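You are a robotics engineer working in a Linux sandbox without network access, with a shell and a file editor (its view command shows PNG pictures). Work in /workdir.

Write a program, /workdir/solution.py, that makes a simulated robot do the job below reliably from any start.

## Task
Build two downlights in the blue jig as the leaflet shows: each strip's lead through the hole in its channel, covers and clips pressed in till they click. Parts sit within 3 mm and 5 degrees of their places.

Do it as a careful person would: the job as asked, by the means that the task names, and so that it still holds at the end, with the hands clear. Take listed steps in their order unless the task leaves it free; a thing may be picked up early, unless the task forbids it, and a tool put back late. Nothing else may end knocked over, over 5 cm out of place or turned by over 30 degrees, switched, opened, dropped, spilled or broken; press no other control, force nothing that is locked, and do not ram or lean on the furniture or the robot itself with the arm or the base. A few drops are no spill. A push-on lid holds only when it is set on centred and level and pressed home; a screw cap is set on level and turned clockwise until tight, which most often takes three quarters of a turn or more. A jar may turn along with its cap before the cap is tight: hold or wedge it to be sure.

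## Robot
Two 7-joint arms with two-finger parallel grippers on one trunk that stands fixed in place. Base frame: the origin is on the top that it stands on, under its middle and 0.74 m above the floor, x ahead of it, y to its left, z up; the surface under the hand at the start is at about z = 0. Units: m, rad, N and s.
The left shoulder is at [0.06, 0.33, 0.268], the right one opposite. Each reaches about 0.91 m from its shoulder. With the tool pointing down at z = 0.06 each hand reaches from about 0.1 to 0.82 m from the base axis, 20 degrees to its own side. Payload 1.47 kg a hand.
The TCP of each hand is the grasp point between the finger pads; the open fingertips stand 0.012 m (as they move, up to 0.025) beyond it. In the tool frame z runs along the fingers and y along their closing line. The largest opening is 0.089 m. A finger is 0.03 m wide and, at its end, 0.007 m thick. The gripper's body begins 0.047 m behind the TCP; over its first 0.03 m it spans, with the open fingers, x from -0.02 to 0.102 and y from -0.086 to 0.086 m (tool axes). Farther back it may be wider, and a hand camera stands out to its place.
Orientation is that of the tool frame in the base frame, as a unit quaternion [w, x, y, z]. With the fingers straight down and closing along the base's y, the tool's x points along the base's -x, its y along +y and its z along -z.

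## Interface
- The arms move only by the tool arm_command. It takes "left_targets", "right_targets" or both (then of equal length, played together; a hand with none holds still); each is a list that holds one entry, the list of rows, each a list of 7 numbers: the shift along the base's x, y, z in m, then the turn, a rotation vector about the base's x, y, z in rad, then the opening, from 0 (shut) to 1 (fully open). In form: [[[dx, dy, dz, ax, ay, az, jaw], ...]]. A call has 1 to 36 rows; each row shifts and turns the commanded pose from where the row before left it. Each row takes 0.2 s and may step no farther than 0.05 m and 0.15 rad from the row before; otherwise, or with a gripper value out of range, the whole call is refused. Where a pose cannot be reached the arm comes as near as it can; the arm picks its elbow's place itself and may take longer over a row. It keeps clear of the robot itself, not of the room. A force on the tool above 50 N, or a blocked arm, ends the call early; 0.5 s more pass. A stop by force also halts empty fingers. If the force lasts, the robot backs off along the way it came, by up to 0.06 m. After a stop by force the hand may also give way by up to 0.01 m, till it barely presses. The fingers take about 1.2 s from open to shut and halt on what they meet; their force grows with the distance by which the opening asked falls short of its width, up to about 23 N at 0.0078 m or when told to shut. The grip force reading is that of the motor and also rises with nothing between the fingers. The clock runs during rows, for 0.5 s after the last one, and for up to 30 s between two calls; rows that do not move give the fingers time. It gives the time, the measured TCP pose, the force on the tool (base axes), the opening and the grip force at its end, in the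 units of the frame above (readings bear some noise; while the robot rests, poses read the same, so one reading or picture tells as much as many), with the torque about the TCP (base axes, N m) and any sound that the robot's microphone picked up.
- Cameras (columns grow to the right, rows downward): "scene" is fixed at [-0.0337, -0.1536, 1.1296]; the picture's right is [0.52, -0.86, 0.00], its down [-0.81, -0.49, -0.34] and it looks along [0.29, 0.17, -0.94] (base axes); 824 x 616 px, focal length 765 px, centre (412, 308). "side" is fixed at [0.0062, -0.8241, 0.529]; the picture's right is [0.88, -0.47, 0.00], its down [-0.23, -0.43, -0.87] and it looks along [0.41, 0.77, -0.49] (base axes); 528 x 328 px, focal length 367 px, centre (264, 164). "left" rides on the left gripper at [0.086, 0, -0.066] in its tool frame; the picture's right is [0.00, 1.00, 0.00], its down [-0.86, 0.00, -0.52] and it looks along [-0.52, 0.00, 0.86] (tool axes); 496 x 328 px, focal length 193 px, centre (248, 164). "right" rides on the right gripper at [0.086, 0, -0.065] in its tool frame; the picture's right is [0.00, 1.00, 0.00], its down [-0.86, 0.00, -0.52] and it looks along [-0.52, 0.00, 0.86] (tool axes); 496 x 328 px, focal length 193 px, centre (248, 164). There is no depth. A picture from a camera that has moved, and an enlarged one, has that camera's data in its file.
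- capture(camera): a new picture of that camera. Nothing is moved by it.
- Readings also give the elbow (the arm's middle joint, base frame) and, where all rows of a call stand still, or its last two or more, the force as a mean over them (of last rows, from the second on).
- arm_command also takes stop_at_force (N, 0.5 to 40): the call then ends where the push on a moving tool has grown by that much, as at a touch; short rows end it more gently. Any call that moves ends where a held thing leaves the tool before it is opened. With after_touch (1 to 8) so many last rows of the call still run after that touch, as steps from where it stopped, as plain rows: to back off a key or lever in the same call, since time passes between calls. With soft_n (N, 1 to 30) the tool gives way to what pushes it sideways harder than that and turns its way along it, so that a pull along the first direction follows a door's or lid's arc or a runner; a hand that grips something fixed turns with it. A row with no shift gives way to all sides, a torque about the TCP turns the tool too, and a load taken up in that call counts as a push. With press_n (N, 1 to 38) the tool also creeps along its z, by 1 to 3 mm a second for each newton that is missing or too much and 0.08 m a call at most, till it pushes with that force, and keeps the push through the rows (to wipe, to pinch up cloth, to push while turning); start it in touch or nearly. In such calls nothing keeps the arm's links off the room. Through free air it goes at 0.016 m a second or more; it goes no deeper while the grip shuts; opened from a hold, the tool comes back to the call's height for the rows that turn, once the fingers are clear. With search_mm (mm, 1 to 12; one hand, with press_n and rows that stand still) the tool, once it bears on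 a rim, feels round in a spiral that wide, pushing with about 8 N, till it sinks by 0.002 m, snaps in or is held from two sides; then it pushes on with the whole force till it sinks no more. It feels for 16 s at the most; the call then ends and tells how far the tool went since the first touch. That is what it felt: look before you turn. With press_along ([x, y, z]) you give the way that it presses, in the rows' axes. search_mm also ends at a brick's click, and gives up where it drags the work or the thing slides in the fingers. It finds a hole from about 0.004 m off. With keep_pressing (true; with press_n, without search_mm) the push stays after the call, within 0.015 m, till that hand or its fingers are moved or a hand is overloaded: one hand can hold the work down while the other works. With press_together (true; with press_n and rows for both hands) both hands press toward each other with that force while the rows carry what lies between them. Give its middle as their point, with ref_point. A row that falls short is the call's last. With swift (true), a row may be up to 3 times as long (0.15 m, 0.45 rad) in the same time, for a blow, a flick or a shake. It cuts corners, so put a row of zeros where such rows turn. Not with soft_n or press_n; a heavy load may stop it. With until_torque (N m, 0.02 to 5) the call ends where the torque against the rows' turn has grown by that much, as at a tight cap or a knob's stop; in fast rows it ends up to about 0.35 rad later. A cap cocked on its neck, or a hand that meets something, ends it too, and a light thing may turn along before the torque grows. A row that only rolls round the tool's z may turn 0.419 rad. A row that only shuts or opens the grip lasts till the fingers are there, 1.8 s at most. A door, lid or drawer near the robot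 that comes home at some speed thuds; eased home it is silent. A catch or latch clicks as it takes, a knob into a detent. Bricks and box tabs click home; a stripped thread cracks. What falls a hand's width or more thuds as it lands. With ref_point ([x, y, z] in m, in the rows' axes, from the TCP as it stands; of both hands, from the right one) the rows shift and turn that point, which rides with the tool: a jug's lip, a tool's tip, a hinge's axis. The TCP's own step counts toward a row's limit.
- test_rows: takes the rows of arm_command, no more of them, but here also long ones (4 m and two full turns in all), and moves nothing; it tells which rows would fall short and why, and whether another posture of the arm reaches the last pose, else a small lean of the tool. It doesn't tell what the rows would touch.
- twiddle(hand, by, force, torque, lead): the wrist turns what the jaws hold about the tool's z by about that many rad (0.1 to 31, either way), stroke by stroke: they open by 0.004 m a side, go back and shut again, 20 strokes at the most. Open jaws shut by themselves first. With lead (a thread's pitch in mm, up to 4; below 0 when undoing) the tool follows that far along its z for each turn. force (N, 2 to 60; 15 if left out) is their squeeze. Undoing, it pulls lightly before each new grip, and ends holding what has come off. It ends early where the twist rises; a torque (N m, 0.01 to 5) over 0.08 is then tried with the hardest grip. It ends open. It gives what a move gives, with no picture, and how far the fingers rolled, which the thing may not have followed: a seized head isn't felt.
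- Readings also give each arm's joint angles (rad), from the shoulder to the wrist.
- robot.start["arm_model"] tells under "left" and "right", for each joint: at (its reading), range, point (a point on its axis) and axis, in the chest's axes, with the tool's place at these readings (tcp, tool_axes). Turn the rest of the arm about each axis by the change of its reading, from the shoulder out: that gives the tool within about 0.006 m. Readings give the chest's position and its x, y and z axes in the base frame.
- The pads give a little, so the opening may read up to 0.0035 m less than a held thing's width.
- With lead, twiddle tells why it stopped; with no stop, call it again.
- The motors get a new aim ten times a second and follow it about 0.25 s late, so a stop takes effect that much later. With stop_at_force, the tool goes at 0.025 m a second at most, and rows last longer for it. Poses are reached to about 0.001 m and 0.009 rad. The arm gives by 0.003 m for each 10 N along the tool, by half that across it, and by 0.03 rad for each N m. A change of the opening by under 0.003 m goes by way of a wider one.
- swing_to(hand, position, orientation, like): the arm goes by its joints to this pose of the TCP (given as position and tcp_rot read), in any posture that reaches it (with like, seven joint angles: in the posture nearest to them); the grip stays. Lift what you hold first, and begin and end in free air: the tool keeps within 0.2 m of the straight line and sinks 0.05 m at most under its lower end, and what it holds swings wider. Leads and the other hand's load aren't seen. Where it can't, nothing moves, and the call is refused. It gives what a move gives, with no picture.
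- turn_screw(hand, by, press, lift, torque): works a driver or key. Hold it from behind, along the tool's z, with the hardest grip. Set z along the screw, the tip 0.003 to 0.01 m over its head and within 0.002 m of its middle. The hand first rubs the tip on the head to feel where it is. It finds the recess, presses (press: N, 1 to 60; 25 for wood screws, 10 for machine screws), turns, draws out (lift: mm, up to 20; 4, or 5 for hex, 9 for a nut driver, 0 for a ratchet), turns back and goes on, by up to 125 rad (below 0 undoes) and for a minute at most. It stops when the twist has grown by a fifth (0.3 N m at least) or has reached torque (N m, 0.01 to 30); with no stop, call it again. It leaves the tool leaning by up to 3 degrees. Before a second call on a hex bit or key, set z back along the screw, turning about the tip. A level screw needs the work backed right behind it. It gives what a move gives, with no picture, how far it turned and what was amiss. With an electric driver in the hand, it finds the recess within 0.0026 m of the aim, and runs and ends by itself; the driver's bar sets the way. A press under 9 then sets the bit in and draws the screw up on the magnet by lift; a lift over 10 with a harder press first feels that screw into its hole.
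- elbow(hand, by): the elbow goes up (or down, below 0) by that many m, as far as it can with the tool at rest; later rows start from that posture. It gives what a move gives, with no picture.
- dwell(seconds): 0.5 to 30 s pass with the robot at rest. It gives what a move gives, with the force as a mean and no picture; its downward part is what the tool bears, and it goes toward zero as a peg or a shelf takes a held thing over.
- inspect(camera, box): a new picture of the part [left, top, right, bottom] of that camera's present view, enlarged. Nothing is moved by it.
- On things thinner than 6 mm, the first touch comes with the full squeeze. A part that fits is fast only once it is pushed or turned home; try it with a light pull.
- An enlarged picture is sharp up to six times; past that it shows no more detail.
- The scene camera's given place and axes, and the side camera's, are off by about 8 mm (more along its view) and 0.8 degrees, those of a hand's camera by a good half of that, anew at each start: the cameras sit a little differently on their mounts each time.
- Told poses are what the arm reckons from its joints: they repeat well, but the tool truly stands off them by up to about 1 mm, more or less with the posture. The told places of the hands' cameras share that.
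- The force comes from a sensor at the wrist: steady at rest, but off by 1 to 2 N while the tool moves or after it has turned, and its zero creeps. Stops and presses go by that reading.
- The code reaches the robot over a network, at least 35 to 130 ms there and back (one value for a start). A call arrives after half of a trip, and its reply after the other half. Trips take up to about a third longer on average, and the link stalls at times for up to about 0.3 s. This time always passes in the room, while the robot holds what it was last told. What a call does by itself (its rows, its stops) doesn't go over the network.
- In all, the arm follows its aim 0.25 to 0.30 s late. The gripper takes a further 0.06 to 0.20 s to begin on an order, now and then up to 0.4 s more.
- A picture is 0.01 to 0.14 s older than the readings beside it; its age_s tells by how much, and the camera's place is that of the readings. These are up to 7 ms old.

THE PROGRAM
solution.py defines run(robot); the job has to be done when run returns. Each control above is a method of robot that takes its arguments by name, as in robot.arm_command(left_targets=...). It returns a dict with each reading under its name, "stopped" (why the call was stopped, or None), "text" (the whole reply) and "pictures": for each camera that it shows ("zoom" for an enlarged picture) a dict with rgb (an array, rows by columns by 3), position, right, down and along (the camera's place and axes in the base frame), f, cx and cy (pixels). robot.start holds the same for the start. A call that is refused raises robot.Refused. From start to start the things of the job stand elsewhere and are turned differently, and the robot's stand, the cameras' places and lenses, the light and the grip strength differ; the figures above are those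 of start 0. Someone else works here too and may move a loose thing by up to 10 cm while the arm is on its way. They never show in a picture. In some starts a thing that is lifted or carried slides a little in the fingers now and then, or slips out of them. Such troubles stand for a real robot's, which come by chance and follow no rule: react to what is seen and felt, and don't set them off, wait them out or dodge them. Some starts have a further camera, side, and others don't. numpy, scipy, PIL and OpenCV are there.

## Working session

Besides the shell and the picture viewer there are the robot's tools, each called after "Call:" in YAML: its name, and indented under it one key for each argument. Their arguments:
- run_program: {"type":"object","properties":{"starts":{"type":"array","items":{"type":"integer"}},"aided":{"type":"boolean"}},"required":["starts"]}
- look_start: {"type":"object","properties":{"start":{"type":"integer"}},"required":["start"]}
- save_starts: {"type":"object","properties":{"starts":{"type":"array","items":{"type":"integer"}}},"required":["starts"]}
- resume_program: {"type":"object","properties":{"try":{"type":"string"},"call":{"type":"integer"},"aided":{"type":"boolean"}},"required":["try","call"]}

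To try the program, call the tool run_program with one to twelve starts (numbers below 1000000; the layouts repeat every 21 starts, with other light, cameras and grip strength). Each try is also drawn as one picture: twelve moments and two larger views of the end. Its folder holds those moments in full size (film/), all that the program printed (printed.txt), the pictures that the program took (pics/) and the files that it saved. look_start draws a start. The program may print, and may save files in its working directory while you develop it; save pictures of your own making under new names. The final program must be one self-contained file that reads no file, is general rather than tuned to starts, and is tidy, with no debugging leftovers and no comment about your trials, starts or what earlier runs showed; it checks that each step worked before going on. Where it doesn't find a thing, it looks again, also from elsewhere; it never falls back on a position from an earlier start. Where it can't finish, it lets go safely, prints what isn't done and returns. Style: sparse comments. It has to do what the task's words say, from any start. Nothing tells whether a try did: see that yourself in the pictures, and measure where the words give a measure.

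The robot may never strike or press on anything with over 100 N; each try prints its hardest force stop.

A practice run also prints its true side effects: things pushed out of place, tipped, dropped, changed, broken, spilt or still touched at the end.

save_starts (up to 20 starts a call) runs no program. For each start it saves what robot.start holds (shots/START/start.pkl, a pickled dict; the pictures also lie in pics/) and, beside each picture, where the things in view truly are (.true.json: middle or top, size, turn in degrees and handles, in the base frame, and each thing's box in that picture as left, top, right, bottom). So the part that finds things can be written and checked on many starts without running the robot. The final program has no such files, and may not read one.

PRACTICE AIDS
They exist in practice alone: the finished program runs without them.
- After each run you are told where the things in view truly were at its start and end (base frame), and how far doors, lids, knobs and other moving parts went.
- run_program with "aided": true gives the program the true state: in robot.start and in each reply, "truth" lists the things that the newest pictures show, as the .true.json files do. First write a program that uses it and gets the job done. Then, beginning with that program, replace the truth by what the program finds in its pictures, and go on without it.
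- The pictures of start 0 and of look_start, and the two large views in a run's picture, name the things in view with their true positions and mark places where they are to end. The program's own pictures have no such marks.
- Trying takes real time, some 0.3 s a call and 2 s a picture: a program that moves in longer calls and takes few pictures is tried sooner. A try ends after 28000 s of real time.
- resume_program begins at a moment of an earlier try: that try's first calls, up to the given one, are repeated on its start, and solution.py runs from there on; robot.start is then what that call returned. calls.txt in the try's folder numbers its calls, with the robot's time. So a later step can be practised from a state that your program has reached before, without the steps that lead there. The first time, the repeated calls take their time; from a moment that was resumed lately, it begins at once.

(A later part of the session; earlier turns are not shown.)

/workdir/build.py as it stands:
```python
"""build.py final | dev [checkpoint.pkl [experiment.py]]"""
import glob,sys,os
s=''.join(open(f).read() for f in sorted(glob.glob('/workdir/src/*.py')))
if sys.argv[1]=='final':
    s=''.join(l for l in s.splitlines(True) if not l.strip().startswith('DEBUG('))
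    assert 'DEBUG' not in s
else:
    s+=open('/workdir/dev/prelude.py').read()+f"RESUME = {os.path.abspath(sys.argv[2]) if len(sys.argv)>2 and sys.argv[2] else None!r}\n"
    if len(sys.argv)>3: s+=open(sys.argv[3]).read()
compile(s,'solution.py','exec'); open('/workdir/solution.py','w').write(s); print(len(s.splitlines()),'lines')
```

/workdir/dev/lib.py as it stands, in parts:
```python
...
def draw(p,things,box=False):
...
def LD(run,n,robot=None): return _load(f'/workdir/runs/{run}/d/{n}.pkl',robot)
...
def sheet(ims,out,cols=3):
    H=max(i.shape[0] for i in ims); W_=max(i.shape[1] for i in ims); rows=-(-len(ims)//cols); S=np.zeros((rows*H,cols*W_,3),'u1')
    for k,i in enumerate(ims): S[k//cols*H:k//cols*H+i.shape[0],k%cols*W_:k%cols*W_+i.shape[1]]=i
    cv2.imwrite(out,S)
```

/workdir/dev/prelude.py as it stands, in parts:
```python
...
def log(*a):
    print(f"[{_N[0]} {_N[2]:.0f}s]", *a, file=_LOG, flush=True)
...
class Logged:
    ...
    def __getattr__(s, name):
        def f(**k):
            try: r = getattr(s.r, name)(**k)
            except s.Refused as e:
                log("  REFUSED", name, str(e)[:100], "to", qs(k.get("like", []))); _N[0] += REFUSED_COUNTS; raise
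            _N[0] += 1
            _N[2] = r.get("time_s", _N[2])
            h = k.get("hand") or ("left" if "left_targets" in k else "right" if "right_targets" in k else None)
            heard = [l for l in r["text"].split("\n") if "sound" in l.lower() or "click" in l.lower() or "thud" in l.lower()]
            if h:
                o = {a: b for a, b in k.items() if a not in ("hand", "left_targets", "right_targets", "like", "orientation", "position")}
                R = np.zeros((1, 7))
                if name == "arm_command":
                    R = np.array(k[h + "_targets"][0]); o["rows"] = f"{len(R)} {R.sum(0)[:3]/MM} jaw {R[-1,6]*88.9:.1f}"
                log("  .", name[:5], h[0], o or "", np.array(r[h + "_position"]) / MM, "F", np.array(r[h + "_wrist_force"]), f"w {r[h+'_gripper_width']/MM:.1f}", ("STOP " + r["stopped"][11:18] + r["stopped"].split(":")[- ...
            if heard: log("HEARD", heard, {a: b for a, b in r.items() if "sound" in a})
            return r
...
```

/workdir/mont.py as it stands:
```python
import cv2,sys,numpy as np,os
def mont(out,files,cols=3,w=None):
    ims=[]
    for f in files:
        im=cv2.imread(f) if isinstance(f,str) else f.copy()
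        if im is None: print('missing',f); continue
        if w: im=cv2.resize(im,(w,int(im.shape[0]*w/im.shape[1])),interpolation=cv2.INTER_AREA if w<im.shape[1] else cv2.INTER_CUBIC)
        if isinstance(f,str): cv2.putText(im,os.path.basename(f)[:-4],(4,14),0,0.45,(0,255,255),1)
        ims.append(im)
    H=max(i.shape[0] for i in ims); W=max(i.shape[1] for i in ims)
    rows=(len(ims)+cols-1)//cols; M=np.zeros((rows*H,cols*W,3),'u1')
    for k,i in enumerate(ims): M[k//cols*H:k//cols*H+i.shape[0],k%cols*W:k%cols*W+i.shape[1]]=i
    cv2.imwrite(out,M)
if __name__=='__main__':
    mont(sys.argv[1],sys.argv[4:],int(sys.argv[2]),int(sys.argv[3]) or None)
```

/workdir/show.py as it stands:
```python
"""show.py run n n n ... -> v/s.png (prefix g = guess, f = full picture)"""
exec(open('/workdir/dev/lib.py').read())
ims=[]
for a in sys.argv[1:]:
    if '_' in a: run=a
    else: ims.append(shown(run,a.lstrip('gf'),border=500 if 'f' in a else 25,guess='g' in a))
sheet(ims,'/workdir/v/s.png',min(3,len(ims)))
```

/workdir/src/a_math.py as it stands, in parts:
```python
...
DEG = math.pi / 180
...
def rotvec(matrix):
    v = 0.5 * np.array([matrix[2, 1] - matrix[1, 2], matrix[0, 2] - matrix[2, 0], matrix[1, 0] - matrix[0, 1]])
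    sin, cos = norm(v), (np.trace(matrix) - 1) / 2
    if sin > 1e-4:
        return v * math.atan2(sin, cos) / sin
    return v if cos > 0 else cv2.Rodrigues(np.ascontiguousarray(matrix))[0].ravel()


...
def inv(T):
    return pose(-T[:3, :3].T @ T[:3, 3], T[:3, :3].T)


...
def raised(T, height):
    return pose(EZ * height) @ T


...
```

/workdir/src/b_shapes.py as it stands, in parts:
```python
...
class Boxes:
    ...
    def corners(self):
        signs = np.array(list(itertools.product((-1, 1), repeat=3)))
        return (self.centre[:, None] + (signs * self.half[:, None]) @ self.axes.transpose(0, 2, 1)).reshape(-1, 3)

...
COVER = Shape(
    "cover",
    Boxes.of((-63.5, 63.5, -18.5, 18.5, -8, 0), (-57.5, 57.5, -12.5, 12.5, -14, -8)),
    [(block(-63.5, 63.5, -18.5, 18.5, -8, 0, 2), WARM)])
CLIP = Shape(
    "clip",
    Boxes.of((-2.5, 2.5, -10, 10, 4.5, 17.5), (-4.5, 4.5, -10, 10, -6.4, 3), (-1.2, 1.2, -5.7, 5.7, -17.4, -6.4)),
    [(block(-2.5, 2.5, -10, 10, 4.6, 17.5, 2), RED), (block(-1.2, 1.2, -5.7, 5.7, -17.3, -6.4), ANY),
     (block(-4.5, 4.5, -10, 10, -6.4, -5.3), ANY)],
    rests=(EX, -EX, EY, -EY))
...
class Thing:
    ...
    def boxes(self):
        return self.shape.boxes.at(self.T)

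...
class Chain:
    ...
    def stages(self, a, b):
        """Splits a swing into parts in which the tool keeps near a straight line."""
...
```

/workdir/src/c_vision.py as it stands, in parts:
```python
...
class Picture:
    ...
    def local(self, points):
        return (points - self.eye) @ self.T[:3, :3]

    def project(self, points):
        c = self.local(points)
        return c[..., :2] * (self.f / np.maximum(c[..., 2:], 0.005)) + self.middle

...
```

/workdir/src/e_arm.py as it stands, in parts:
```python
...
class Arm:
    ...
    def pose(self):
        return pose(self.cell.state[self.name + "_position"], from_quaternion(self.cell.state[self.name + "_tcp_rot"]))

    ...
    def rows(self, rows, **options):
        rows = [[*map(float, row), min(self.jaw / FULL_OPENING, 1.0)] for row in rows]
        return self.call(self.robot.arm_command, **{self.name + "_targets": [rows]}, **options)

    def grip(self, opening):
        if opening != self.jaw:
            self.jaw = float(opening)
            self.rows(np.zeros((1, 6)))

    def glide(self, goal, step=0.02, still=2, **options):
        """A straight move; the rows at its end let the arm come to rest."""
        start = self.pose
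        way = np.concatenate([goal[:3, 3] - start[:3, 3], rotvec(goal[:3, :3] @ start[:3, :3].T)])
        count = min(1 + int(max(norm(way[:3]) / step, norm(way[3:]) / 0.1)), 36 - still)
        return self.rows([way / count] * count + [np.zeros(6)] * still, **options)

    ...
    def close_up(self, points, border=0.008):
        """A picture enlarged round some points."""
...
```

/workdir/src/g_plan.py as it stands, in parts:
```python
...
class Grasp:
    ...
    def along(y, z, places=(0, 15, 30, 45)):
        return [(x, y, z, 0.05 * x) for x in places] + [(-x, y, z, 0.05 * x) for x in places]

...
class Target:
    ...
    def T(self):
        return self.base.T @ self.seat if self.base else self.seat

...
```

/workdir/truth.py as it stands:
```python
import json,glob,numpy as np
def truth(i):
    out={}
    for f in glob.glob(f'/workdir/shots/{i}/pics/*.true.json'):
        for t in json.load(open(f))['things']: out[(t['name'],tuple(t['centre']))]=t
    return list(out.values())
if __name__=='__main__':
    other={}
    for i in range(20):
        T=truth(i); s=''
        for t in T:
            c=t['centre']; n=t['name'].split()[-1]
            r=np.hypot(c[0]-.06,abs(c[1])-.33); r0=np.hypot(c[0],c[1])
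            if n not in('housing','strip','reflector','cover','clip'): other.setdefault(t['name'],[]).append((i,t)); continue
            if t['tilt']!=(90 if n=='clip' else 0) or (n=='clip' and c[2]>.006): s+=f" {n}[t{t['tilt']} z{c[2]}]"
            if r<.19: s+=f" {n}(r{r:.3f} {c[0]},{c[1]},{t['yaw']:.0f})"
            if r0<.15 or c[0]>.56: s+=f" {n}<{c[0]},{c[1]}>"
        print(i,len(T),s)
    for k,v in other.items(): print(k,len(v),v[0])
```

```bash
cd /workdir && sed -n '/^\[389 /,/^\[394 /p;/^\[434 /,/^\[437 /p;/^\[456 /,/^\[459 /p;/^\[461 /,/^\[484 /p' runs/008_start4/log.txt | cut -c1-200; python3 show.py 008_start4 f49 f50 f51 f52 f54 f56 f48 f40 f22
```

```text
[389 464s]   . arm_c r {'rows': '3 [ 1.6 -0.8  3.2] jaw 0.0'} [332.2 208.3 116.6] F [ 0.1  0.2 -0.3] w 36.7  
[390 466s]   . arm_c r {'stop_at_force': 4, 'rows': '5 [ -0.3   0.3 -13.4] jaw 0.0'} [331.8 208.8 104.5] F [ 0.2  0.2 -1. ] w 36.7 STOP row 5 ( the force on the tool changed by as much as  
[390 466s] touch [-0.2  0.2  0.3] 0.0
[391 468s]   . arm_c r {'stop_at_force': 20, 'rows': '10 [ 0.1 -0.2 -9.3] jaw 0.0'} [331.8 209.4 104.2] F [-3.5 -5.2 12.2] w 36.7  
[391 468s] pushed [-0.1  0.9 -0. ] False
[392 470s]   . arm_c r {'rows': '1 [0. 0. 0.] jaw 51.0'} [331.7 209.2 104.1] F [-0.3 -0.1  0.1] w 50.8  
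[393 472s]   . arm_c r {'rows': '5 [-0.3 -2.  59.6] jaw 51.0'} [331.5 206.9 155.7] F [-0.1 -0.2 -0.2] w 50.8  q=1.08,0.50,0.03,1.57,-0.02,1.06,1.10
[394 472s] placed #24 cover bel 0.98 sup 0.98 n 115 d=[-0.7  0.6 -0.4] r=[-0.4  0.2 -0.2] [331.1 209.9  85.4] yaw -180.0 tilt 0.5
[434 523s]   . arm_c r {'stop_at_force': 4, 'rows': '5 [  0.3   0.3 -13.5] jaw 0.0'} [331.2 130.8 104.3] F [-0.4 -0.6 -0.1] w 36.7 STOP row 5 ( the force on the tool changed by as much as  
[434 523s] touch [-0.3  0.2  0.3] 0.0
[435 526s]   . arm_c r {'stop_at_force': 20, 'rows': '10 [ 0.3 -0.2 -9.3] jaw 0.0'} [331.3 131.3 104.1] F [-4.  -7.1 14.9] w 36.7  
[435 526s] pushed [-0.2  0.7  0.1] False
[436 528s]   . arm_c r {'rows': '1 [0. 0. 0.] jaw 46.0'} [331.1 131.2 104.3] F [0.2 0.  0.1] w 46.0  
[437 529s]   . arm_c r {'rows': '5 [ 0.9 -0.8 59.5] jaw 46.0'} [332.8 129.5 154.8] F [-0.4  0.4 -0.1] w 46.0  q=1.00,0.29,0.04,1.89,-0.01,0.96,1.04
[456 552s]   . arm_c r {'stop_at_force': 4, 'rows': '5 [  0.1  -0.  -13.3] jaw 0.0'} [362.4 261.8 104.6] F [-0.9 -1.1  0. ] w 36.7 STOP row 5 ( the force on the tool changed by as much as  
[456 552s] touch [ 0.2 -0.2 -0.1] 0.0
[457 555s]   . arm_c r {'stop_at_force': 20, 'rows': '10 [-0.1  0.3 -9.1] jaw 0.0'} [362.4 262.3 104.6] F [-3.2 -5.3 11.5] w 36.7  
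[457 555s] pushed [ 0.2  0.2 -0.1] False
[458 557s]   . arm_c r {'rows': '1 [0. 0. 0.] jaw 46.0'} [362.4 262.2 104.6] F [ 0.2 -0.3  0. ] w 46.0  
[459 559s]   . arm_c r {'rows': '5 [-0.1  0.1 58.8] jaw 46.0'} [362.4 261.5 155.3] F [ 0.4  0.1 -0.1] w 46.0  q=1.05,0.79,0.07,1.11,-0.05,1.27,-2.03
[461 564s]   . swing r  [503.  -79.4 217.4] F [ 0.5  0.7 -2.1] w 46.0  q=0.65,0.07,0.06,2.07,-0.65,0.99,0.01
[462 567s]   . swing r  [ 371.5 -348.4  145.1] F [ 0.6  0.2 -2.4] w 46.0  q=0.23,-0.64,0.07,3.03,-1.25,0.72,2.06
[464 569s]   . arm_c r {'rows': '1 [0. 0. 0.] jaw 34.0'} [ 371.8 -348.1  145.3] F [ 0.8  0.  -2.3] w 34.0  
[465 569s] take #49 clip bel 1.00 sup 1.00 n 88 d=[ 0.7 -0.3 -0. ] r=[-0.  -0.   0.2] [ 380.7 -357.2    4.5] yaw 137.1 tilt 90.0
[466 571s]   . arm_c r {'rows': '7 [  0.4  -0.7 -95.6] jaw 34.0'} [ 372.2 -348.7   49.1] F [ 0.8 -0.4 -2.1] w 34.0  q=0.14,-0.12,0.14,2.94,-1.77,0.70,2.71
[467 571s] take #50 clip bel 1.00 sup 0.99 n 118 d=[ 0.  -0.1 -0. ] r=[-0.  -0.   0.1] [ 380.7 -357.3    4.5] yaw 135.3 tilt 90.0
[468 573s]   . arm_c r {'rows': '3 [-0.  -0.2  0.6] jaw 34.0'} [ 371.8 -348.8   50.2] F [ 0.9  0.1 -2.5] w 34.0  
[469 574s]   . arm_c r {'stop_at_force': 4, 'rows': '5 [  0.4  -0.1 -20.2] jaw 34.0'} [ 373.  -348.8   30. ] F [-0.4  0.1 -0.2] w 34.0  
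[470 576s]   . arm_c r {'rows': '1 [0. 0. 0.] jaw 0.0'} [ 372.7 -349.1   30. ] F [-0.3  0.2  0.3] w 19.9  
[471 577s]   . arm_c r {'rows': '3 [-0.5  0.2 15. ] jaw 0.0'} [ 372.  -348.8   44.6] F [-0.4  0.  -0.4] w 19.9  
[472 579s]   . arm_c r {'rows': '8 [ -0.4   0.4 100.4] jaw 0.0'} [ 371.2 -348.   144.7] F [-0.6  0.  -0.1] w 19.9  q=0.21,-0.64,0.09,3.03,-1.24,0.70,2.06
[473 579s] load #51 clip bel 0.92 sup 0.87 n 103 tool d=[-0.5 -0.9  0.4] r=[-0.3 -2.1 -0.1] 
[474 584s]   . swing r  [224.  106.4 149.3] F [-0.9  0.5  1.7] w 19.9  q=1.35,0.09,0.13,2.27,-0.92,0.95,-1.03
[476 585s] load #52 clip bel 0.92 sup 0.83 n 63 tool d=[ 1.7  1.  -1.4] r=[ 0.2 18.   1.1] 
[476 585s] base #53 housing bel 0.98 sup 0.98 n 55 d=[-0.4  1.   0.1] r=[ 0.  -0.  -0.2] [331.3 105.9  29.9] yaw -0.1 tilt 0.1
[477 587s]   . arm_c r {'rows': '6 [ -1.1  -0.3 -71.9] jaw 0.0'} [223.  105.1  78.2] F [-1.1  0.5  2. ] w 19.9  q=1.54,0.37,0.06,2.25,-1.26,1.12,-0.59
[478 587s] load #54 clip bel 0.63 sup 0.74 n 89 tool d=[ 1.6  0.2 -1.1] r=[ 0.1 -1.3 -0.4] 
[478 587s] base #55 housing bel 0.00 sup 0.00 n 0 d=[0. 0. 0.] r=[0. 0. 0.] [331.3 105.9  29.9] yaw -0.1 tilt 0.1
[479 589s]   . arm_c r {'rows': '3 [1.9 0.5 1.2] jaw 0.0'} [224.9 106.2  79.5] F [-1.2  0.2  1.6] w 19.9  
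[480 590s]   . arm_c r {'stop_at_force': 4, 'rows': '5 [ -0.   -0.6 -14.1] jaw 0.0'} [225.2 105.5  68.1] F [-0.1 -0.1  0.8] w 19.9 STOP row 5 ( the force on the tool changed by as much as  
[480 590s] touch [ 0.3 -0.   5.9] 2.9999999999999956
[481 594s]   . arm_c r {'stop_at_force': 20, 'rows': '12 [ -0.3   0.1 -11.7] jaw 0.0'} [222.6 106.2  59.2] F [-3.5 -2.   7.1] w 19.9  
[481 594s] pushed [-2.3  0.6 -3.3] False
[482 596s]   . arm_c r {'rows': '1 [0. 0. 0.] jaw 34.0'} [223.6 106.2  60.2] F [ 0.3  0.  -0.1] w 34.4  
[482 596s] HEARD ['heard: thud'] {}
[483 598s]   . arm_c r {'rows': '7 [ 0.3 -0.4 89.6] jaw 34.0'} [225.  105.3 145.6] F [ 0.2 -0.2 -0.2] w 34.4  q=1.38,0.09,0.09,2.29,-0.93,0.93,-1.03
[484 598s] placed #56 clip bel 0.11 sup 0.23 n 127 d=[-4.4  0.   3.7] r=[ 0.   3.7 -0. ] [244.9 106.1  59.8] yaw 179.9 tilt 3.5
```

View /workdir/v/s.png

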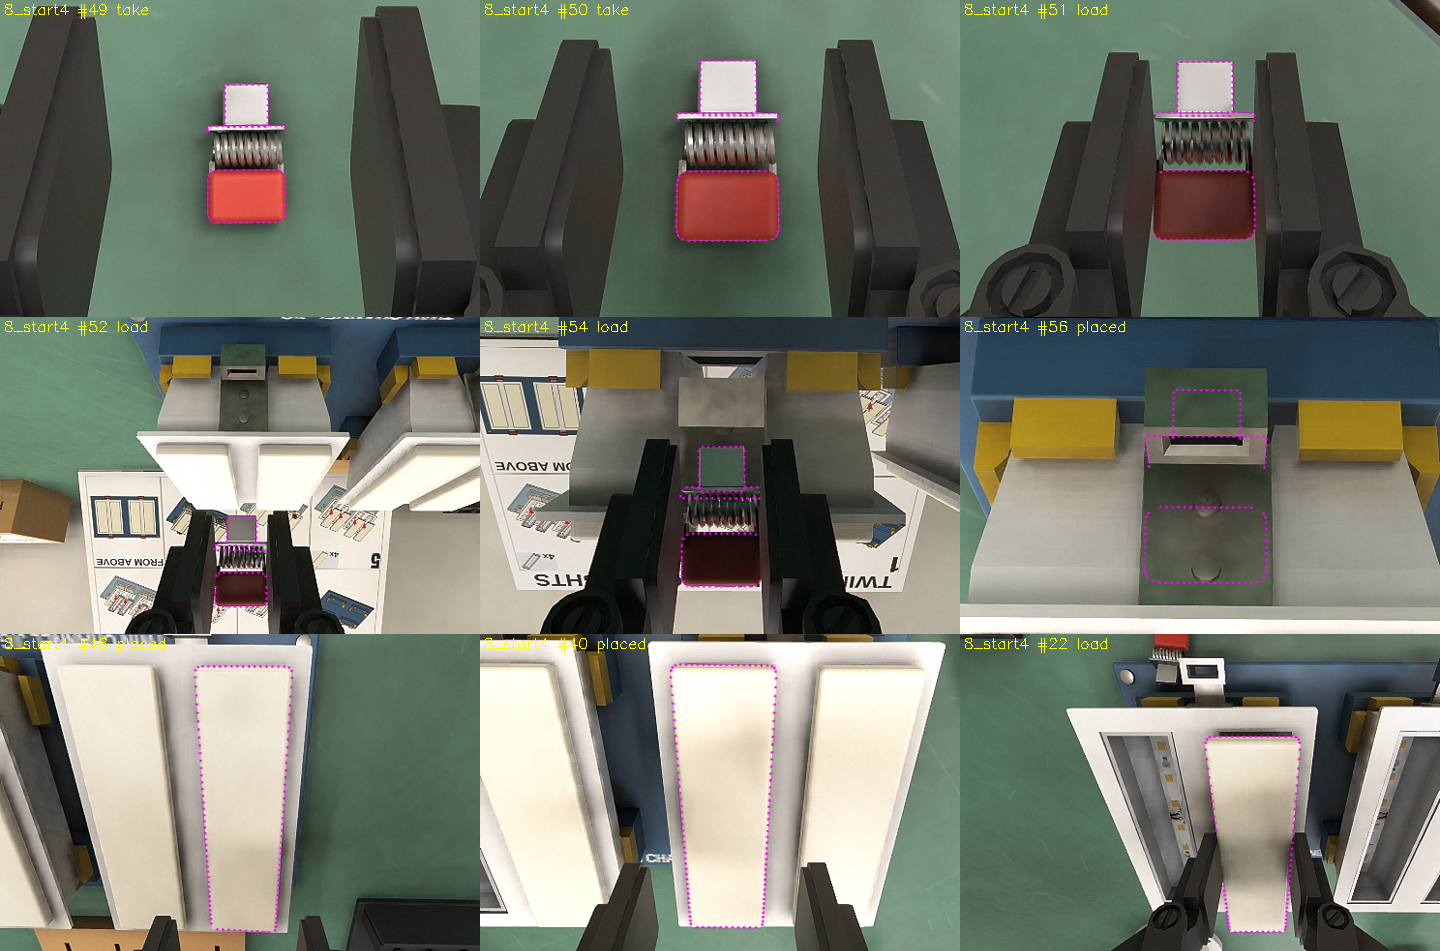

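```bash
cd /workdir && cat > /tmp/x2.py <<'E'
def EXPERIMENT(f):
    c=f.cell; r=c.robot; a=c.arms[1]
    cov=[t for t in c.fitted if t.shape is COVER]
    R=a.pose[:3,:3]
    def pull(t):
        a.glide(pose(t.position+[0,0,.05],R)); a.grip(.046)
        a.glide(pose(t.position+[0,0,.0185],R),.005,0,stop_at_force=4); a.grip(0)
        log('pull'); a.glide(raised(a.pose,.004),.002,3); log(c.state['right_mean force'],c.state['right_moment']); a.close_up(t.boxes.corners(),.03)
        a.glide(raised(a.pose,-.004),.002,2); a.grip(.046); a.glide(raised(a.pose,.03))
    pull(cov[3])
    for k,t in enumerate([cov[3],cov[0],cov[2]]):
        a.glide(pose(t.position+[0,0,.04],R)); a.grip(0)
        a.glide(raised(a.pose,-.02),.003,0,stop_at_force=3)
        if k==0:
          for n in (8,12,16,20,25,30,38):
            a.rows(np.zeros((8,6)),press_n=n); log(n,c.state['text'].replace('\n',' | ')[:0 if n!=38 else 1500])
        if k==1:
          for n in range(12):
            a.rows([[0,0,-.0015,0,0,0],[0]*6,[0]*6])
            if c.state['right_wrist_force'][2]>38: break
        if k==2:
            a.glide(raised(a.pose,-.03),.002,0,stop_at_force=35)
        a.glide(raised(a.pose,.03))
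    pull(cov[3])
E
python3 build.py dev runs/008_start4/d/ck460.pkl /tmp/x2.py; sed -n '458,462p' runs/008_start4/calls.txt;  head -2 runs/008_start4/calls.txt
```

```text
1866 lines
458 557.3 s arm_command
459 558.9 s arm_command
460 559.0 s inspect
461 563.8 s swing_to
462 566.9 s swing_to
1 3.7 s swing_to
2 4.8 s dwell
```

Call:
resume_program:
  try: "008_start4"
  call: 460

```text
start 4: the program ran to its end; ended at 634 s after 47 calls; force stops 0; side effects: none; picture: runs/009_start4/film.png
truly, at the start (base frame, m): downlight housing middle [0.305, 0.395, 0.024], turned 1.0 degrees; wired led strip middle [0.437, 0.609, 0.02], turned -61.0 degrees; channel reflector middle [0.134, 0.166, 0.011], turned 78.0 degrees; wired led strip middle [0.4, 0.31, 0.02], turned -168.0 degrees; channel reflector middle [0.197, -0.097, 0.011], turned 1.0 degrees; downlight housing middle [0.208, 0.559, 0.024], turned -81.0 degrees; wired led strip middle [0.49, 0.431, 0.034], turned 0.0 degrees; channel reflector middle [0.181, -0.253, 0.011], turned 81.0 degrees; wired led strip middle [0.305, 0.19, 0.03], turned 39.0 degrees; channel reflector middle [0.297, -0.25, 0.011], turned -58.0 degrees; channel cover middle [0.417, -0.001, 0.007], turned 30.0 degrees; spring clip middle [0.625, 0.47, 0.005], turned 138.0 degrees; channel cover middle [0.42, -0.093, 0.007], turned 1.0 degrees; spring clip middle [0.491, 0.065, 0.005], turned 173.0 degrees; channel cover middle [0.456, -0.161, 0.007], turned -1.0 degrees; spring clip middle [0.514, 0.163, 0.005], turned -76.0 degrees
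truly, at the end (base frame, m): downlight housing middle [0.331, 0.235, 0.054], turned 0.0 degrees; wired led strip middle [0.331, 0.132, 0.036], turned -180.0 degrees; channel reflector middle [0.331, 0.132, 0.067], turned 180.0 degrees; channel reflector middle [0.331, 0.261, 0.067], turned 0.0 degrees; downlight housing middle [0.331, 0.106, 0.054], turned 180.0 degrees; wired led strip middle [0.331, 0.21, 0.036], turned 0.0 degrees; channel reflector middle [0.331, 0.08, 0.067], turned 0.0 degrees; wired led strip middle [0.331, 0.262, 0.036], turned 0.0 degrees; channel reflector middle [0.331, 0.209, 0.067], turned 0.0 degrees; channel cover middle [0.331, 0.261, 0.079], turned -180.0 degrees; spring clip middle [0.625, 0.47, 0.005], turned 138.0 degrees; channel cover middle [0.331, 0.132, 0.079], turned 0.0 degrees; spring clip middle [0.38, -0.358, 0.005], turned -44.0 degrees; channel cover middle [0.331, 0.08, 0.079], turned 0.0 degrees; spring clip middle [0.514, 0.163, 0.005], turned -76.0 degrees; channel cover middle [0.331, 0.209, 0.079], turned 0.0 degrees
```

```bash
cd /workdir && cut -c1-1300 runs/009_start4/log.txt | sed 's/   \. arm_c//' ; ls runs/009_start4/pics; python3 mont.py v/s.png 2 600 runs/009_start4/pics/*zoom*.png
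```

```text
[461 560s] r {'rows': '4 [-31.3  -0.  -19.5] jaw 46.0'} [331.  262.1 136.1] F [ 0.1 -0.1 -0.1] w 46.0  
[462 562s] r {'stop_at_force': 4, 'rows': '7 [  0.1  -0.6 -31.8] jaw 46.0'} [331.  261.1 104.3] F [ 0.2 -0.1 -0.3] w 46.0  
[463 564s] r {'rows': '1 [0. 0. 0.] jaw 0.0'} [330.7 261.5 104.7] F [-0.1  0.1  0.3] w 36.7  
[463 564s] pull
[464 566s] r {'rows': '6 [0. 0. 4.] jaw 0.0'} [330.7 261.2 107.9] F [ 0.1 -0.1 -0.5] w 36.7  
[464 566s] [-0.03, -0.4, -0.33] [0.02, 0.03, -0.02]
[466 567s] r {'rows': '5 [ 0.  0. -4.] jaw 0.0'} [330.6 261.4 104.9] F [0.1 0.1 0.5] w 36.7  
[467 568s] r {'rows': '1 [0. 0. 0.] jaw 46.0'} [330.6 261.4 104.8] F [-0.1 -0.3 -0.3] w 46.0  
[468 570s] r {'rows': '4 [ 0.  0. 30.] jaw 46.0'} [330.7 261.3 134.9] F [-0.2  0.2 -0.4] w 46.0  
[469 571s] r {'rows': '3 [ 0.4  0.2 -9.1] jaw 46.0'} [331.6 261.1 125. ] F [ 0.4 -0.4  0. ] w 46.0  
[470 572s] r {'rows': '1 [0. 0. 0.] jaw 0.0'} [331.7 261.1 125.2] F [ 0.7  0.  -0.2] w 0.0  
[471 575s] r {'stop_at_force': 3, 'rows': '7 [  0.   0. -20.] jaw 0.0'} [331.9 262.2 111.4] F [-0.6 -0.3  0.6] w 0.0 STOP row 7 ( the force on the tool changed by as much as  
[472 577s] r {'press_n': 8, 'rows': '8 [0. 0. 0.] jaw 0.0'} [331.7 261.3 111.3] F [-2.5 -2.6  7. ] w 0.0  
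[472 577s] 8 
[473 579s] r {'press_n': 12, 'rows': '8 [0. 0. 0.] jaw 0.0'} [331.6 261.5 111.3] F [-2.6 -5.  12.2] w 0.0  
[473 579s] 12 
[474 581s] r {'press_n': 16, 'rows': '8 [0. 0. 0.] jaw 0.0'} [331.7 262.6 111.4] F [-3.6 -7.3 16.6] w 0.0  
[474 581s] 16 
[475 584s] r {'press_n': 20, 'rows': '8 [0. 0. 0.] jaw 0.0'} [331.7 262.7 111.4] F [-4.7 -8.  20.4] w 0.0  
[475 584s] 20 
[476 586s] r {'press_n': 25, 'rows': '8 [0. 0. 0.] jaw 0.0'} [331.7 263.1 111.4] F [-5.6 -9.9 24.7] w 0.0  
[476 586s] 25 
[477 588s] r {'press_n': 30, 'rows': '8 [0. 0. 0.] jaw 0.0'} [331.7 264.3 111.6] F [ -6.7 -11.8  30.2] w 0.0  
[477 588s] 30 
[478 590s] r {'press_n': 38, 'rows': '8 [0. 0. 0.] jaw 0.0'} [331.8 265.5 112.2] F [ -8.2 -14.2  38.8] w 0.0  
[478 590s] 38 time_s: 590.4 | left_position: [0.2711, 0.5411, 0.3606] | left_tcp_rot: [-0.001, 0.924, 0.382, 0.003] | left_wrist_force: [-0.2, 0.1, -0.3] | left_mean force: [-0.16, 0.13, -0.31] | left_moment: [-0.03, -0.01, 0.02] | left_gripper_width: 0.0443 | left_grip_force: 0.1 | left_joint angles: [-0.757, -0.602, -0.019, 2.203, -0.01, 1.538, 0.012] | left_elbow: [-0.0301, 0.246, 0.5391] | right_position: [0.3318, 0.2655, 0.1122] | right_tcp_rot: [-0.003, -0.001, 1.0, -0.001] | right_wrist_force: [-8.2, -14.2, 38.8] | right_mean force: [-8.2, -14.11, 37.36] | right_moment: [-0.45, -0.03, -0.11] | right_gripper_width: 0.0 | right_grip_force: 18.5 | right_joint angles: [1.073, 0.757, 0.101, 1.286, -0.073, 1.105, -1.962] | right_elbow: [0.1702, -0.1171, 0.4449] | right joints allow a turn about the tool's z of: [5.411, -1.222] | chest position: [-0.0, -0.0002, 0.2679] | chest axes: [[1.0, 0.0, 0.0004], [0.0, 1.0, 0.0004], [-0.0004, -0.0004, 1.0]]
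[479 592s] r {'rows': '4 [ 0.  0. 30.] jaw 0.0'} [330.4 261.  113.7] F [-0.1 -0.2 -0.4] w 0.0  
[480 594s] r {'rows': '5 [  1.4 -51.8  12.2] jaw 0.0'} [332.4 208.8 125.4] F [-0.4 -0.1  0.2] w 0.0  q=1.00,0.56,0.13,1.57,-0.07,1.03,-2.01
[481 596s] r {'stop_at_force': 3, 'rows': '7 [  0.   0. -20.] jaw 0.0'} [332.6 209.6 111.4] F [0.4 0.5 0.6] w 0.0 STOP row 7 ( the force on the tool changed by as much as  
[482 597s] r {'rows': '3 [ 0.   0.  -1.5] jaw 0.0'} [332.6 209.6 111.4] F [-0.2 -0.8  2.3] w 0.0  
[483 598s] r {'rows': '3 [ 0.   0.  -1.5] jaw 0.0'} [332.7 209.8 111.3] F [-1.1 -2.   5.2] w 0.0  
[484 599s] r {'rows': '3 [ 0.   0.  -1.5] jaw 0.0'} [332.6 209.8 111.3] F [-1.1 -1.2  6.5] w 0.0  
[485 601s] r {'rows': '3 [ 0.   0.  -1.5] jaw 0.0'} [332.6 209.8 111.2] F [-2.1 -3.   9.5] w 0.0  
[486 602s] r {'rows': '3 [ 0.   0.  -1.5] jaw 0.0'} [332.7 210.  111.2] F [-2.3 -3.6 11. ] w 0.0  
[487 603s] r {'rows': '3 [ 0.   0.  -1.5] jaw 0.0'} [332.7 210.1 111.1] F [-3.5 -6.  14.6] w 0.0  
[488 604s] r {'rows': '3 [ 0.   0.  -1.5] jaw 0.0'} [332.6 210.1 111.1] F [-4.1 -6.9 16.3] w 0.0  
[489 606s] r {'rows': '3 [ 0.   0.  -1.5] jaw 0.0'} [332.6 210.  111.1] F [-5.  -8.9 19.5] w 0.0  
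[490 607s] r {'rows': '3 [ 0.   0.  -1.5] jaw 0.0'} [332.6 210.  111.1] F [-5.5 -9.8 20.9] w 0.0  
[491 608s] r {'rows': '3 [ 0.   0.  -1.5] jaw 0.0'} [332.7 210.2 111.1] F [ -6.2 -11.3  24. ] w 0.0  
[492 609s] r {'rows': '3 [ 0.   0.  -1.5] jaw 0.0'} [332.7 210.3 111.1] F [ -7.1 -12.7  25.9] w 0.0  
[493 611s] r {'rows': '3 [ 0.   0.  -1.5] jaw 0.0'} [332.7 210.3 111. ] F [ -8.1 -14.8  29.1] w 0.0  
[494 612s] r {'rows': '4 [ 0.  0. 30.] jaw 0.0'} [332.7 209.2 123.5] F [ 0.   0.2 -0.4] w 0.0  
[495 614s] r {'rows': '6 [ -1.2 -78.3   2.4] jaw 0.0'} [331.5 130.9 125.7] F [ 0.  -0.2 -0.2] w 0.0  q=0.90,0.35,0.15,1.90,-0.06,0.93,-2.06
[496 616s] r {'stop_at_force': 3, 'rows': '7 [  0.   0. -20.] jaw 0.0'} [331.  130.3 111.4] F [0.2 0.4 0.5] w 0.0 STOP row 7 ( the force on the tool changed by as much as  
[497 619s] r {'stop_at_force': 35, 'rows': '16 [  0.   0. -30.] jaw 0.0'} [331.1 131.7 111.4] F [ 0.1  0.2 -0.1] w 0.0 STOP row 12  the force on the tool changed by as much as  
[498 620s] r {'rows': '4 [ 0.  0. 30.] jaw 0.0'} [331.  130.2 141.6] F [ 0.1 -0.4  0. ] w 0.0  
[499 623s] r {'rows': '9 [  0.1 131.3  -5.8] jaw 0.0'} [331.1 262.4 136.1] F [ 0.   0.  -0.2] w 0.0  q=1.02,0.74,0.19,1.25,-0.13,1.19,-1.94
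[500 624s] r {'rows': '1 [0. 0. 0.] jaw 46.0'} [331.2 262.3 136.1] F [0.3 0.2 0. ] w 45.6  
[501 626s] r {'stop_at_force': 4, 'rows': '7 [ -0.1  -0.8 -31.8] jaw 46.0'} [331.2 261.7 104.1] F [-0.2  0.1  0.1] w 45.6  
[502 628s] r {'rows': '1 [0. 0. 0.] jaw 0.0'} [331.2 261.7 104.5] F [-0.1  0.   0.2] w 36.7  
[502 628s] pull
[503 630s] r {'rows': '6 [0. 0. 4.] jaw 0.0'} [331.1 261.6 107.6] F [-0.1 -0.2 -2.8] w 36.7  
[503 630s] [-0.17, -0.12, -2.7] [0.09, -0.01, 0.01]
[505 632s] r {'rows': '5 [ 0.  0. -4.] jaw 0.0'} [331.3 262.  104.5] F [ 0.  -0.1 -0.2] w 36.7  
[506 633s] r {'rows': '1 [0. 0. 0.] jaw 46.0'} [331.3 262.  104.5] F [-0.1 -0.1  0.2] w 46.0  
[507 634s] r {'rows': '4 [ 0.  0. 30.] jaw 46.0'} [331.3 261.3 134.4] F [-0.1  0.1 -0.4] w 46.0  
[507 634s] END real 107 cpu 1
509_zoom.json
509_zoom.png
514_zoom.json
514_zoom.png
555_zoom.json
555_zoom.png
```

View /workdir/v/s.png

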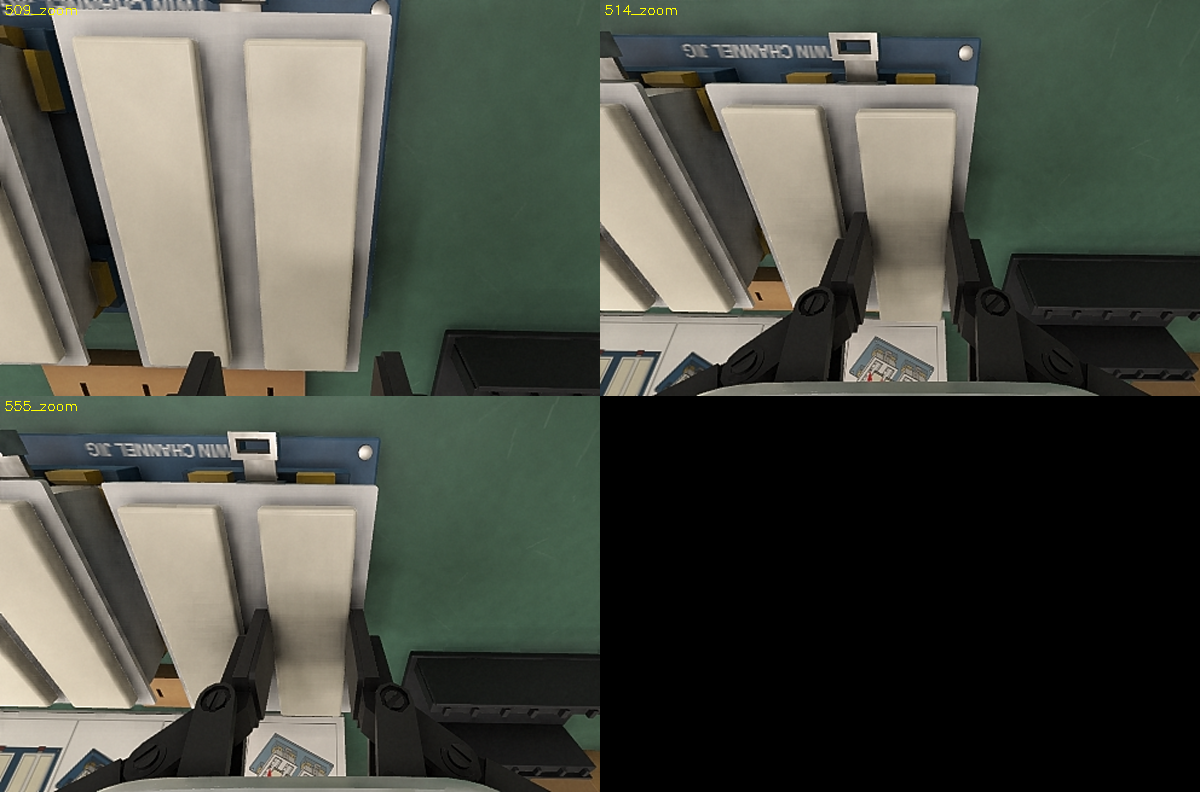

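```bash
cd /workdir && python3 - <<'E'
s=open('/workdir/dev/prelude.py').read()
s=s.replace('''if "sound" in l.lower() or "click" in l.lower() or "thud" in l.lower()]''','''if name != "inspect" and not l.startswith(("left", "right", "time_s", "chest", "stopped"))]''')
s=s.replace('''log("HEARD", heard, {a: b for a, b in r.items() if "sound" in a})''','''log("HEARD", heard, r.get("heard"))''')
open('/workdir/dev/prelude.py','w').write(s)
E
cat > /tmp/x2.py <<'E'
def EXPERIMENT(f):
    c=f.cell; r=c.robot; a=c.arms[1]
    cov=[t for t in c.fitted if t.shape is COVER]
    R=a.pose[:3,:3]
    def pull(t):
        a.glide(pose(t.position+[0,0,.04],R)); a.grip(.046)
        a.glide(pose(t.position+[0,0,.0185],R),.005,0,stop_at_force=4); a.grip(0)
        a.glide(raised(a.pose,.004),.002,3); F=c.state['right_mean force'][2]; log('PULL',F)
        a.glide(raised(a.pose,-.003),.002,2); a.grip(.046); a.glide(raised(a.pose,.02))
        return F<-1.3
    for t in cov[:3]: pull(t)
    t=cov[3]
    for n in (4,8,11,14,17,20,25,30,38):
        a.glide(pose(t.position+[0,0,.04],R)); a.grip(0)
        a.glide(raised(a.pose,-.02),.001,0,stop_at_force=1.5)
        a.rows(np.zeros((10,6)),press_n=n); 
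        a.glide(raised(a.pose,.015+n*.0007))
        if pull(t): break
E
python3 build.py dev runs/008_start4/d/ck460.pkl /tmp/x2.py
```

```text
1860 lines
```

Call:
resume_program:
  try: "008_start4"
  call: 460

```text
start 4: the program ran to its end; ended at 615 s after 34 calls; force stops 0; side effects: none; picture: runs/010_start4/film.png
truly, at the start (base frame, m): downlight housing middle [0.305, 0.395, 0.024], turned 1.0 degrees; wired led strip middle [0.437, 0.609, 0.02], turned -61.0 degrees; channel reflector middle [0.134, 0.166, 0.011], turned 78.0 degrees; wired led strip middle [0.4, 0.31, 0.02], turned -168.0 degrees; channel reflector middle [0.197, -0.097, 0.011], turned 1.0 degrees; downlight housing middle [0.208, 0.559, 0.024], turned -81.0 degrees; wired led strip middle [0.49, 0.431, 0.034], turned 0.0 degrees; channel reflector middle [0.181, -0.253, 0.011], turned 81.0 degrees; wired led strip middle [0.305, 0.19, 0.03], turned 39.0 degrees; channel reflector middle [0.297, -0.25, 0.011], turned -58.0 degrees; channel cover middle [0.417, -0.001, 0.007], turned 30.0 degrees; spring clip middle [0.625, 0.47, 0.005], turned 138.0 degrees; channel cover middle [0.42, -0.093, 0.007], turned 1.0 degrees; spring clip middle [0.491, 0.065, 0.005], turned 173.0 degrees; channel cover middle [0.456, -0.161, 0.007], turned -1.0 degrees; spring clip middle [0.514, 0.163, 0.005], turned -76.0 degrees
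truly, at the end (base frame, m): downlight housing middle [0.33, 0.235, 0.054], turned 0.0 degrees; downlight housing middle [0.33, 0.105, 0.054], turned -180.0 degrees; channel cover middle [0.33, 0.261, 0.079], turned -179.0 degrees; spring clip middle [0.625, 0.47, 0.005], turned 138.0 degrees; channel cover middle [0.33, 0.131, 0.079], turned 0.0 degrees; spring clip middle [0.38, -0.358, 0.005], turned -44.0 degrees; channel cover middle [0.33, 0.079, 0.079], turned 0.0 degrees; spring clip middle [0.514, 0.163, 0.005], turned -76.0 degrees; channel cover middle [0.33, 0.209, 0.079], turned 0.0 degrees; spring clip middle [0.418, 0.262, 0.013], turned 180.0 degrees; clip block middle [0.475, 0.17, 0.009], turned -90.0 degrees; strip holder middle [0.49, 0.455, 0.028], turned -90.0 degrees; leaflet middle [0.63, 0.087, 0.133], turned -90.0 degrees
```

```bash
cd /workdir && grep -E "PULL|press_n|HEARD|END" runs/010_start4/log.txt | cut -c1-200
```

```text
[464 566s] PULL -2.7
[471 577s] PULL -2.56
[478 587s] PULL -2.59
[485 602s]   . arm_c r {'press_n': 4, 'rows': '10 [0. 0. 0.] jaw 0.0'} [332.  261.4 111.5] F [0.2 1.1 3.2] w 0.0  
[485 602s] HEARD ['heard: snap'] snap
[491 611s] PULL -2.46
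[494 615s] END real 70 cpu 0
```

```bash
cd /workdir
cat >> dev/lib.py <<'E'
def warp(p,point,span=.06,n=600):
    """picture re-centred and re-scaled about a world point (same camera axes)"""
    q=copy.copy(p); z=p.local(point)[2]; q.f=n*z/span; k=q.f/p.f; u=p.project(point)
    q.rgb=cv2.warpAffine(p.rgb,np.array([[k,0,n/2-k*u[0]],[0,k,n/2-k*u[1]]]),(n,n),flags=cv2.INTER_CUBIC); q.middle=k*(p.middle-u)+n/2; q.size=np.array([n,n]); return q
E
python3 - <<'E'
exec(open('/workdir/dev/lib.py').read())
ims=[]; d0=LD('008_start4',51); H=inv(d0['rest'][0])@d0['T']
for n in (51,52,54):
    d=LD('008_start4',n); T=d['rest'][0]@H; q=warp(d['picture'],T[:3,3],.055); q.rgb=(255*(q.rgb/255.)**.6).astype('u1'); ims.append(draw(q,[Thing(CLIP,T)]))
sheet(ims,'/workdir/v/s.png',3)
E
```

```text
(no output)
```

View /workdir/v/s.png

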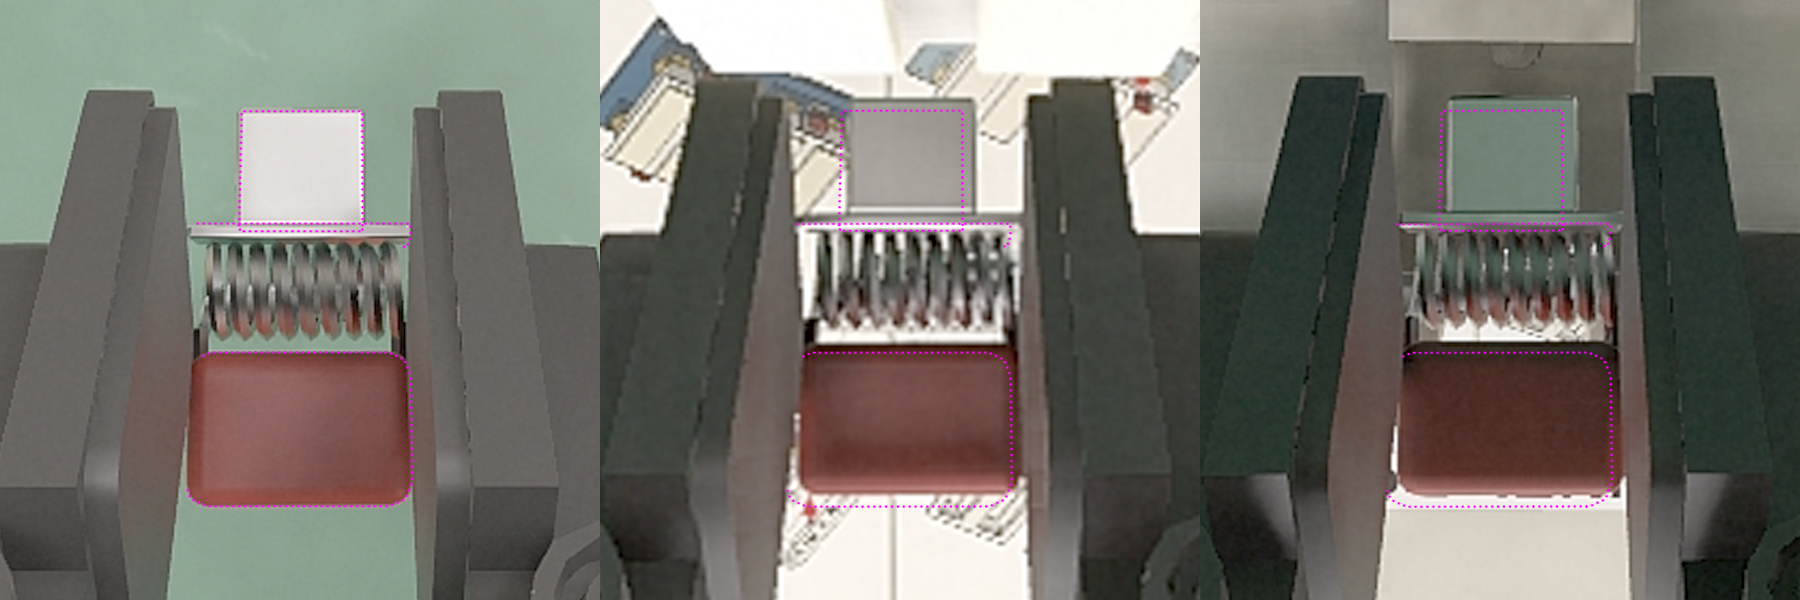

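```bash
cd /workdir && python3 - <<'E' | head -70
exec(open('/workdir/dev/lib.py').read())
f,st=LD('008_start4','ck460'); 
print({k:v for k,v in st['pictures']['right'].items() if k!='rgb'})
for n in range(1,62):
    d=LD('008_start4',n)
    if d['tag']=='load':
        a=min(f.cell.arms,key=lambda a:np.abs(a.correction-d['picture'].correction).sum())
        E=inv(d['rest'][0])@d['picture'].told@inv(a.mount); print(n,a.name,np.round(E[:3,3]*1000,2),np.round(rotvec(E[:3,:3])/DEG,2))
E
cat runs/008_start4/pics/$(ls runs/008_start4/pics | grep zoom.json | tail -1)
```

```text
{'position': array([ 0.2949, -0.091 ,  0.4117]), 'right': array([0.    , 1.    , 0.0012]), 'down': array([ 0.8551, -0.0007,  0.5184]), 'along': array([ 0.5184,  0.0011, -0.8551]), 'f': 192.9, 'cx': 248.0, 'cy': 164.0, 'age_s': 0.031}
3 left [ 1.79  0.24 -0.25] [-0.09 -0.07  0.02]
4 left [ 1.75  1.72 -0.68] [0.01 0.12 0.06]
6 left [ 1.57  1.67 -0.71] [0.03 0.09 0.04]
11 right [ 0.94  0.15 -0.42] [ 0.04 -0.07  0.13]
12 right [ 0.99 -0.47 -0.45] [0.02 0.01 0.01]
14 right [ 0.98 -0.35  0.  ] [0.02 0.02 0.  ]
19 right [ 0.48 -0.61  0.03] [ 0.04 -0.    0.06]
20 right [ 0.5  -0.59  0.1 ] [ 0.2   0.   -0.03]
22 right [ 0.51 -0.65 -0.06] [ 0.08 -0.    0.  ]
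27 right [ 0.2  -0.75 -0.05] [ 0.1  -0.06  0.03]
28 right [ 0.2  -0.4  -0.13] [0.11 0.03 0.05]
30 right [ 0.54 -0.63 -0.3 ] [0.2  0.07 0.01]
35 right [ 0.34 -0.81 -0.02] [ 0.13  0.03 -0.04]
36 right [ 0.41 -0.78  0.01] [0.1  0.01 0.13]
38 right [ 0.43 -0.37 -0.2 ] [0.1  0.05 0.07]
43 right [ 0.54 -0.67 -0.08] [0.07 0.02 0.09]
44 right [-0.18  0.02 -0.1 ] [ 0.07 -0.06  0.07]
46 right [-0.27 -0.24 -0.04] [ 0.06 -0.07 -0.07]
51 right [-0.67 -0.87 -0.29] [ 0.13 -0.02  0.1 ]
52 right [ 0.62  0.08 -0.1 ] [0.   0.   0.05]
54 right [ 1.03  0.09 -0.3 ] [-0.06 -0.08  0.09]
59 left [ 0.11  0.28 -0.46] [ 0.04 -0.05  0.11]
60 left [ 2.13  0.96 -0.87] [-0.04 -0.02  0.04]
61 left [ 2.16  1.03 -1.  ] [0.01 0.01 0.03]
{"position": [0.4137, 0.3083, 0.1696], "right": [-0.7091, -0.7051, 0.0023], "down": [-0.3987, 0.4037, 0.8234], "along": [-0.5815, 0.583, -0.5675], "f": 864.3, "cx": 232.8, "cy": 576.2, "age_s": 0.041}
```

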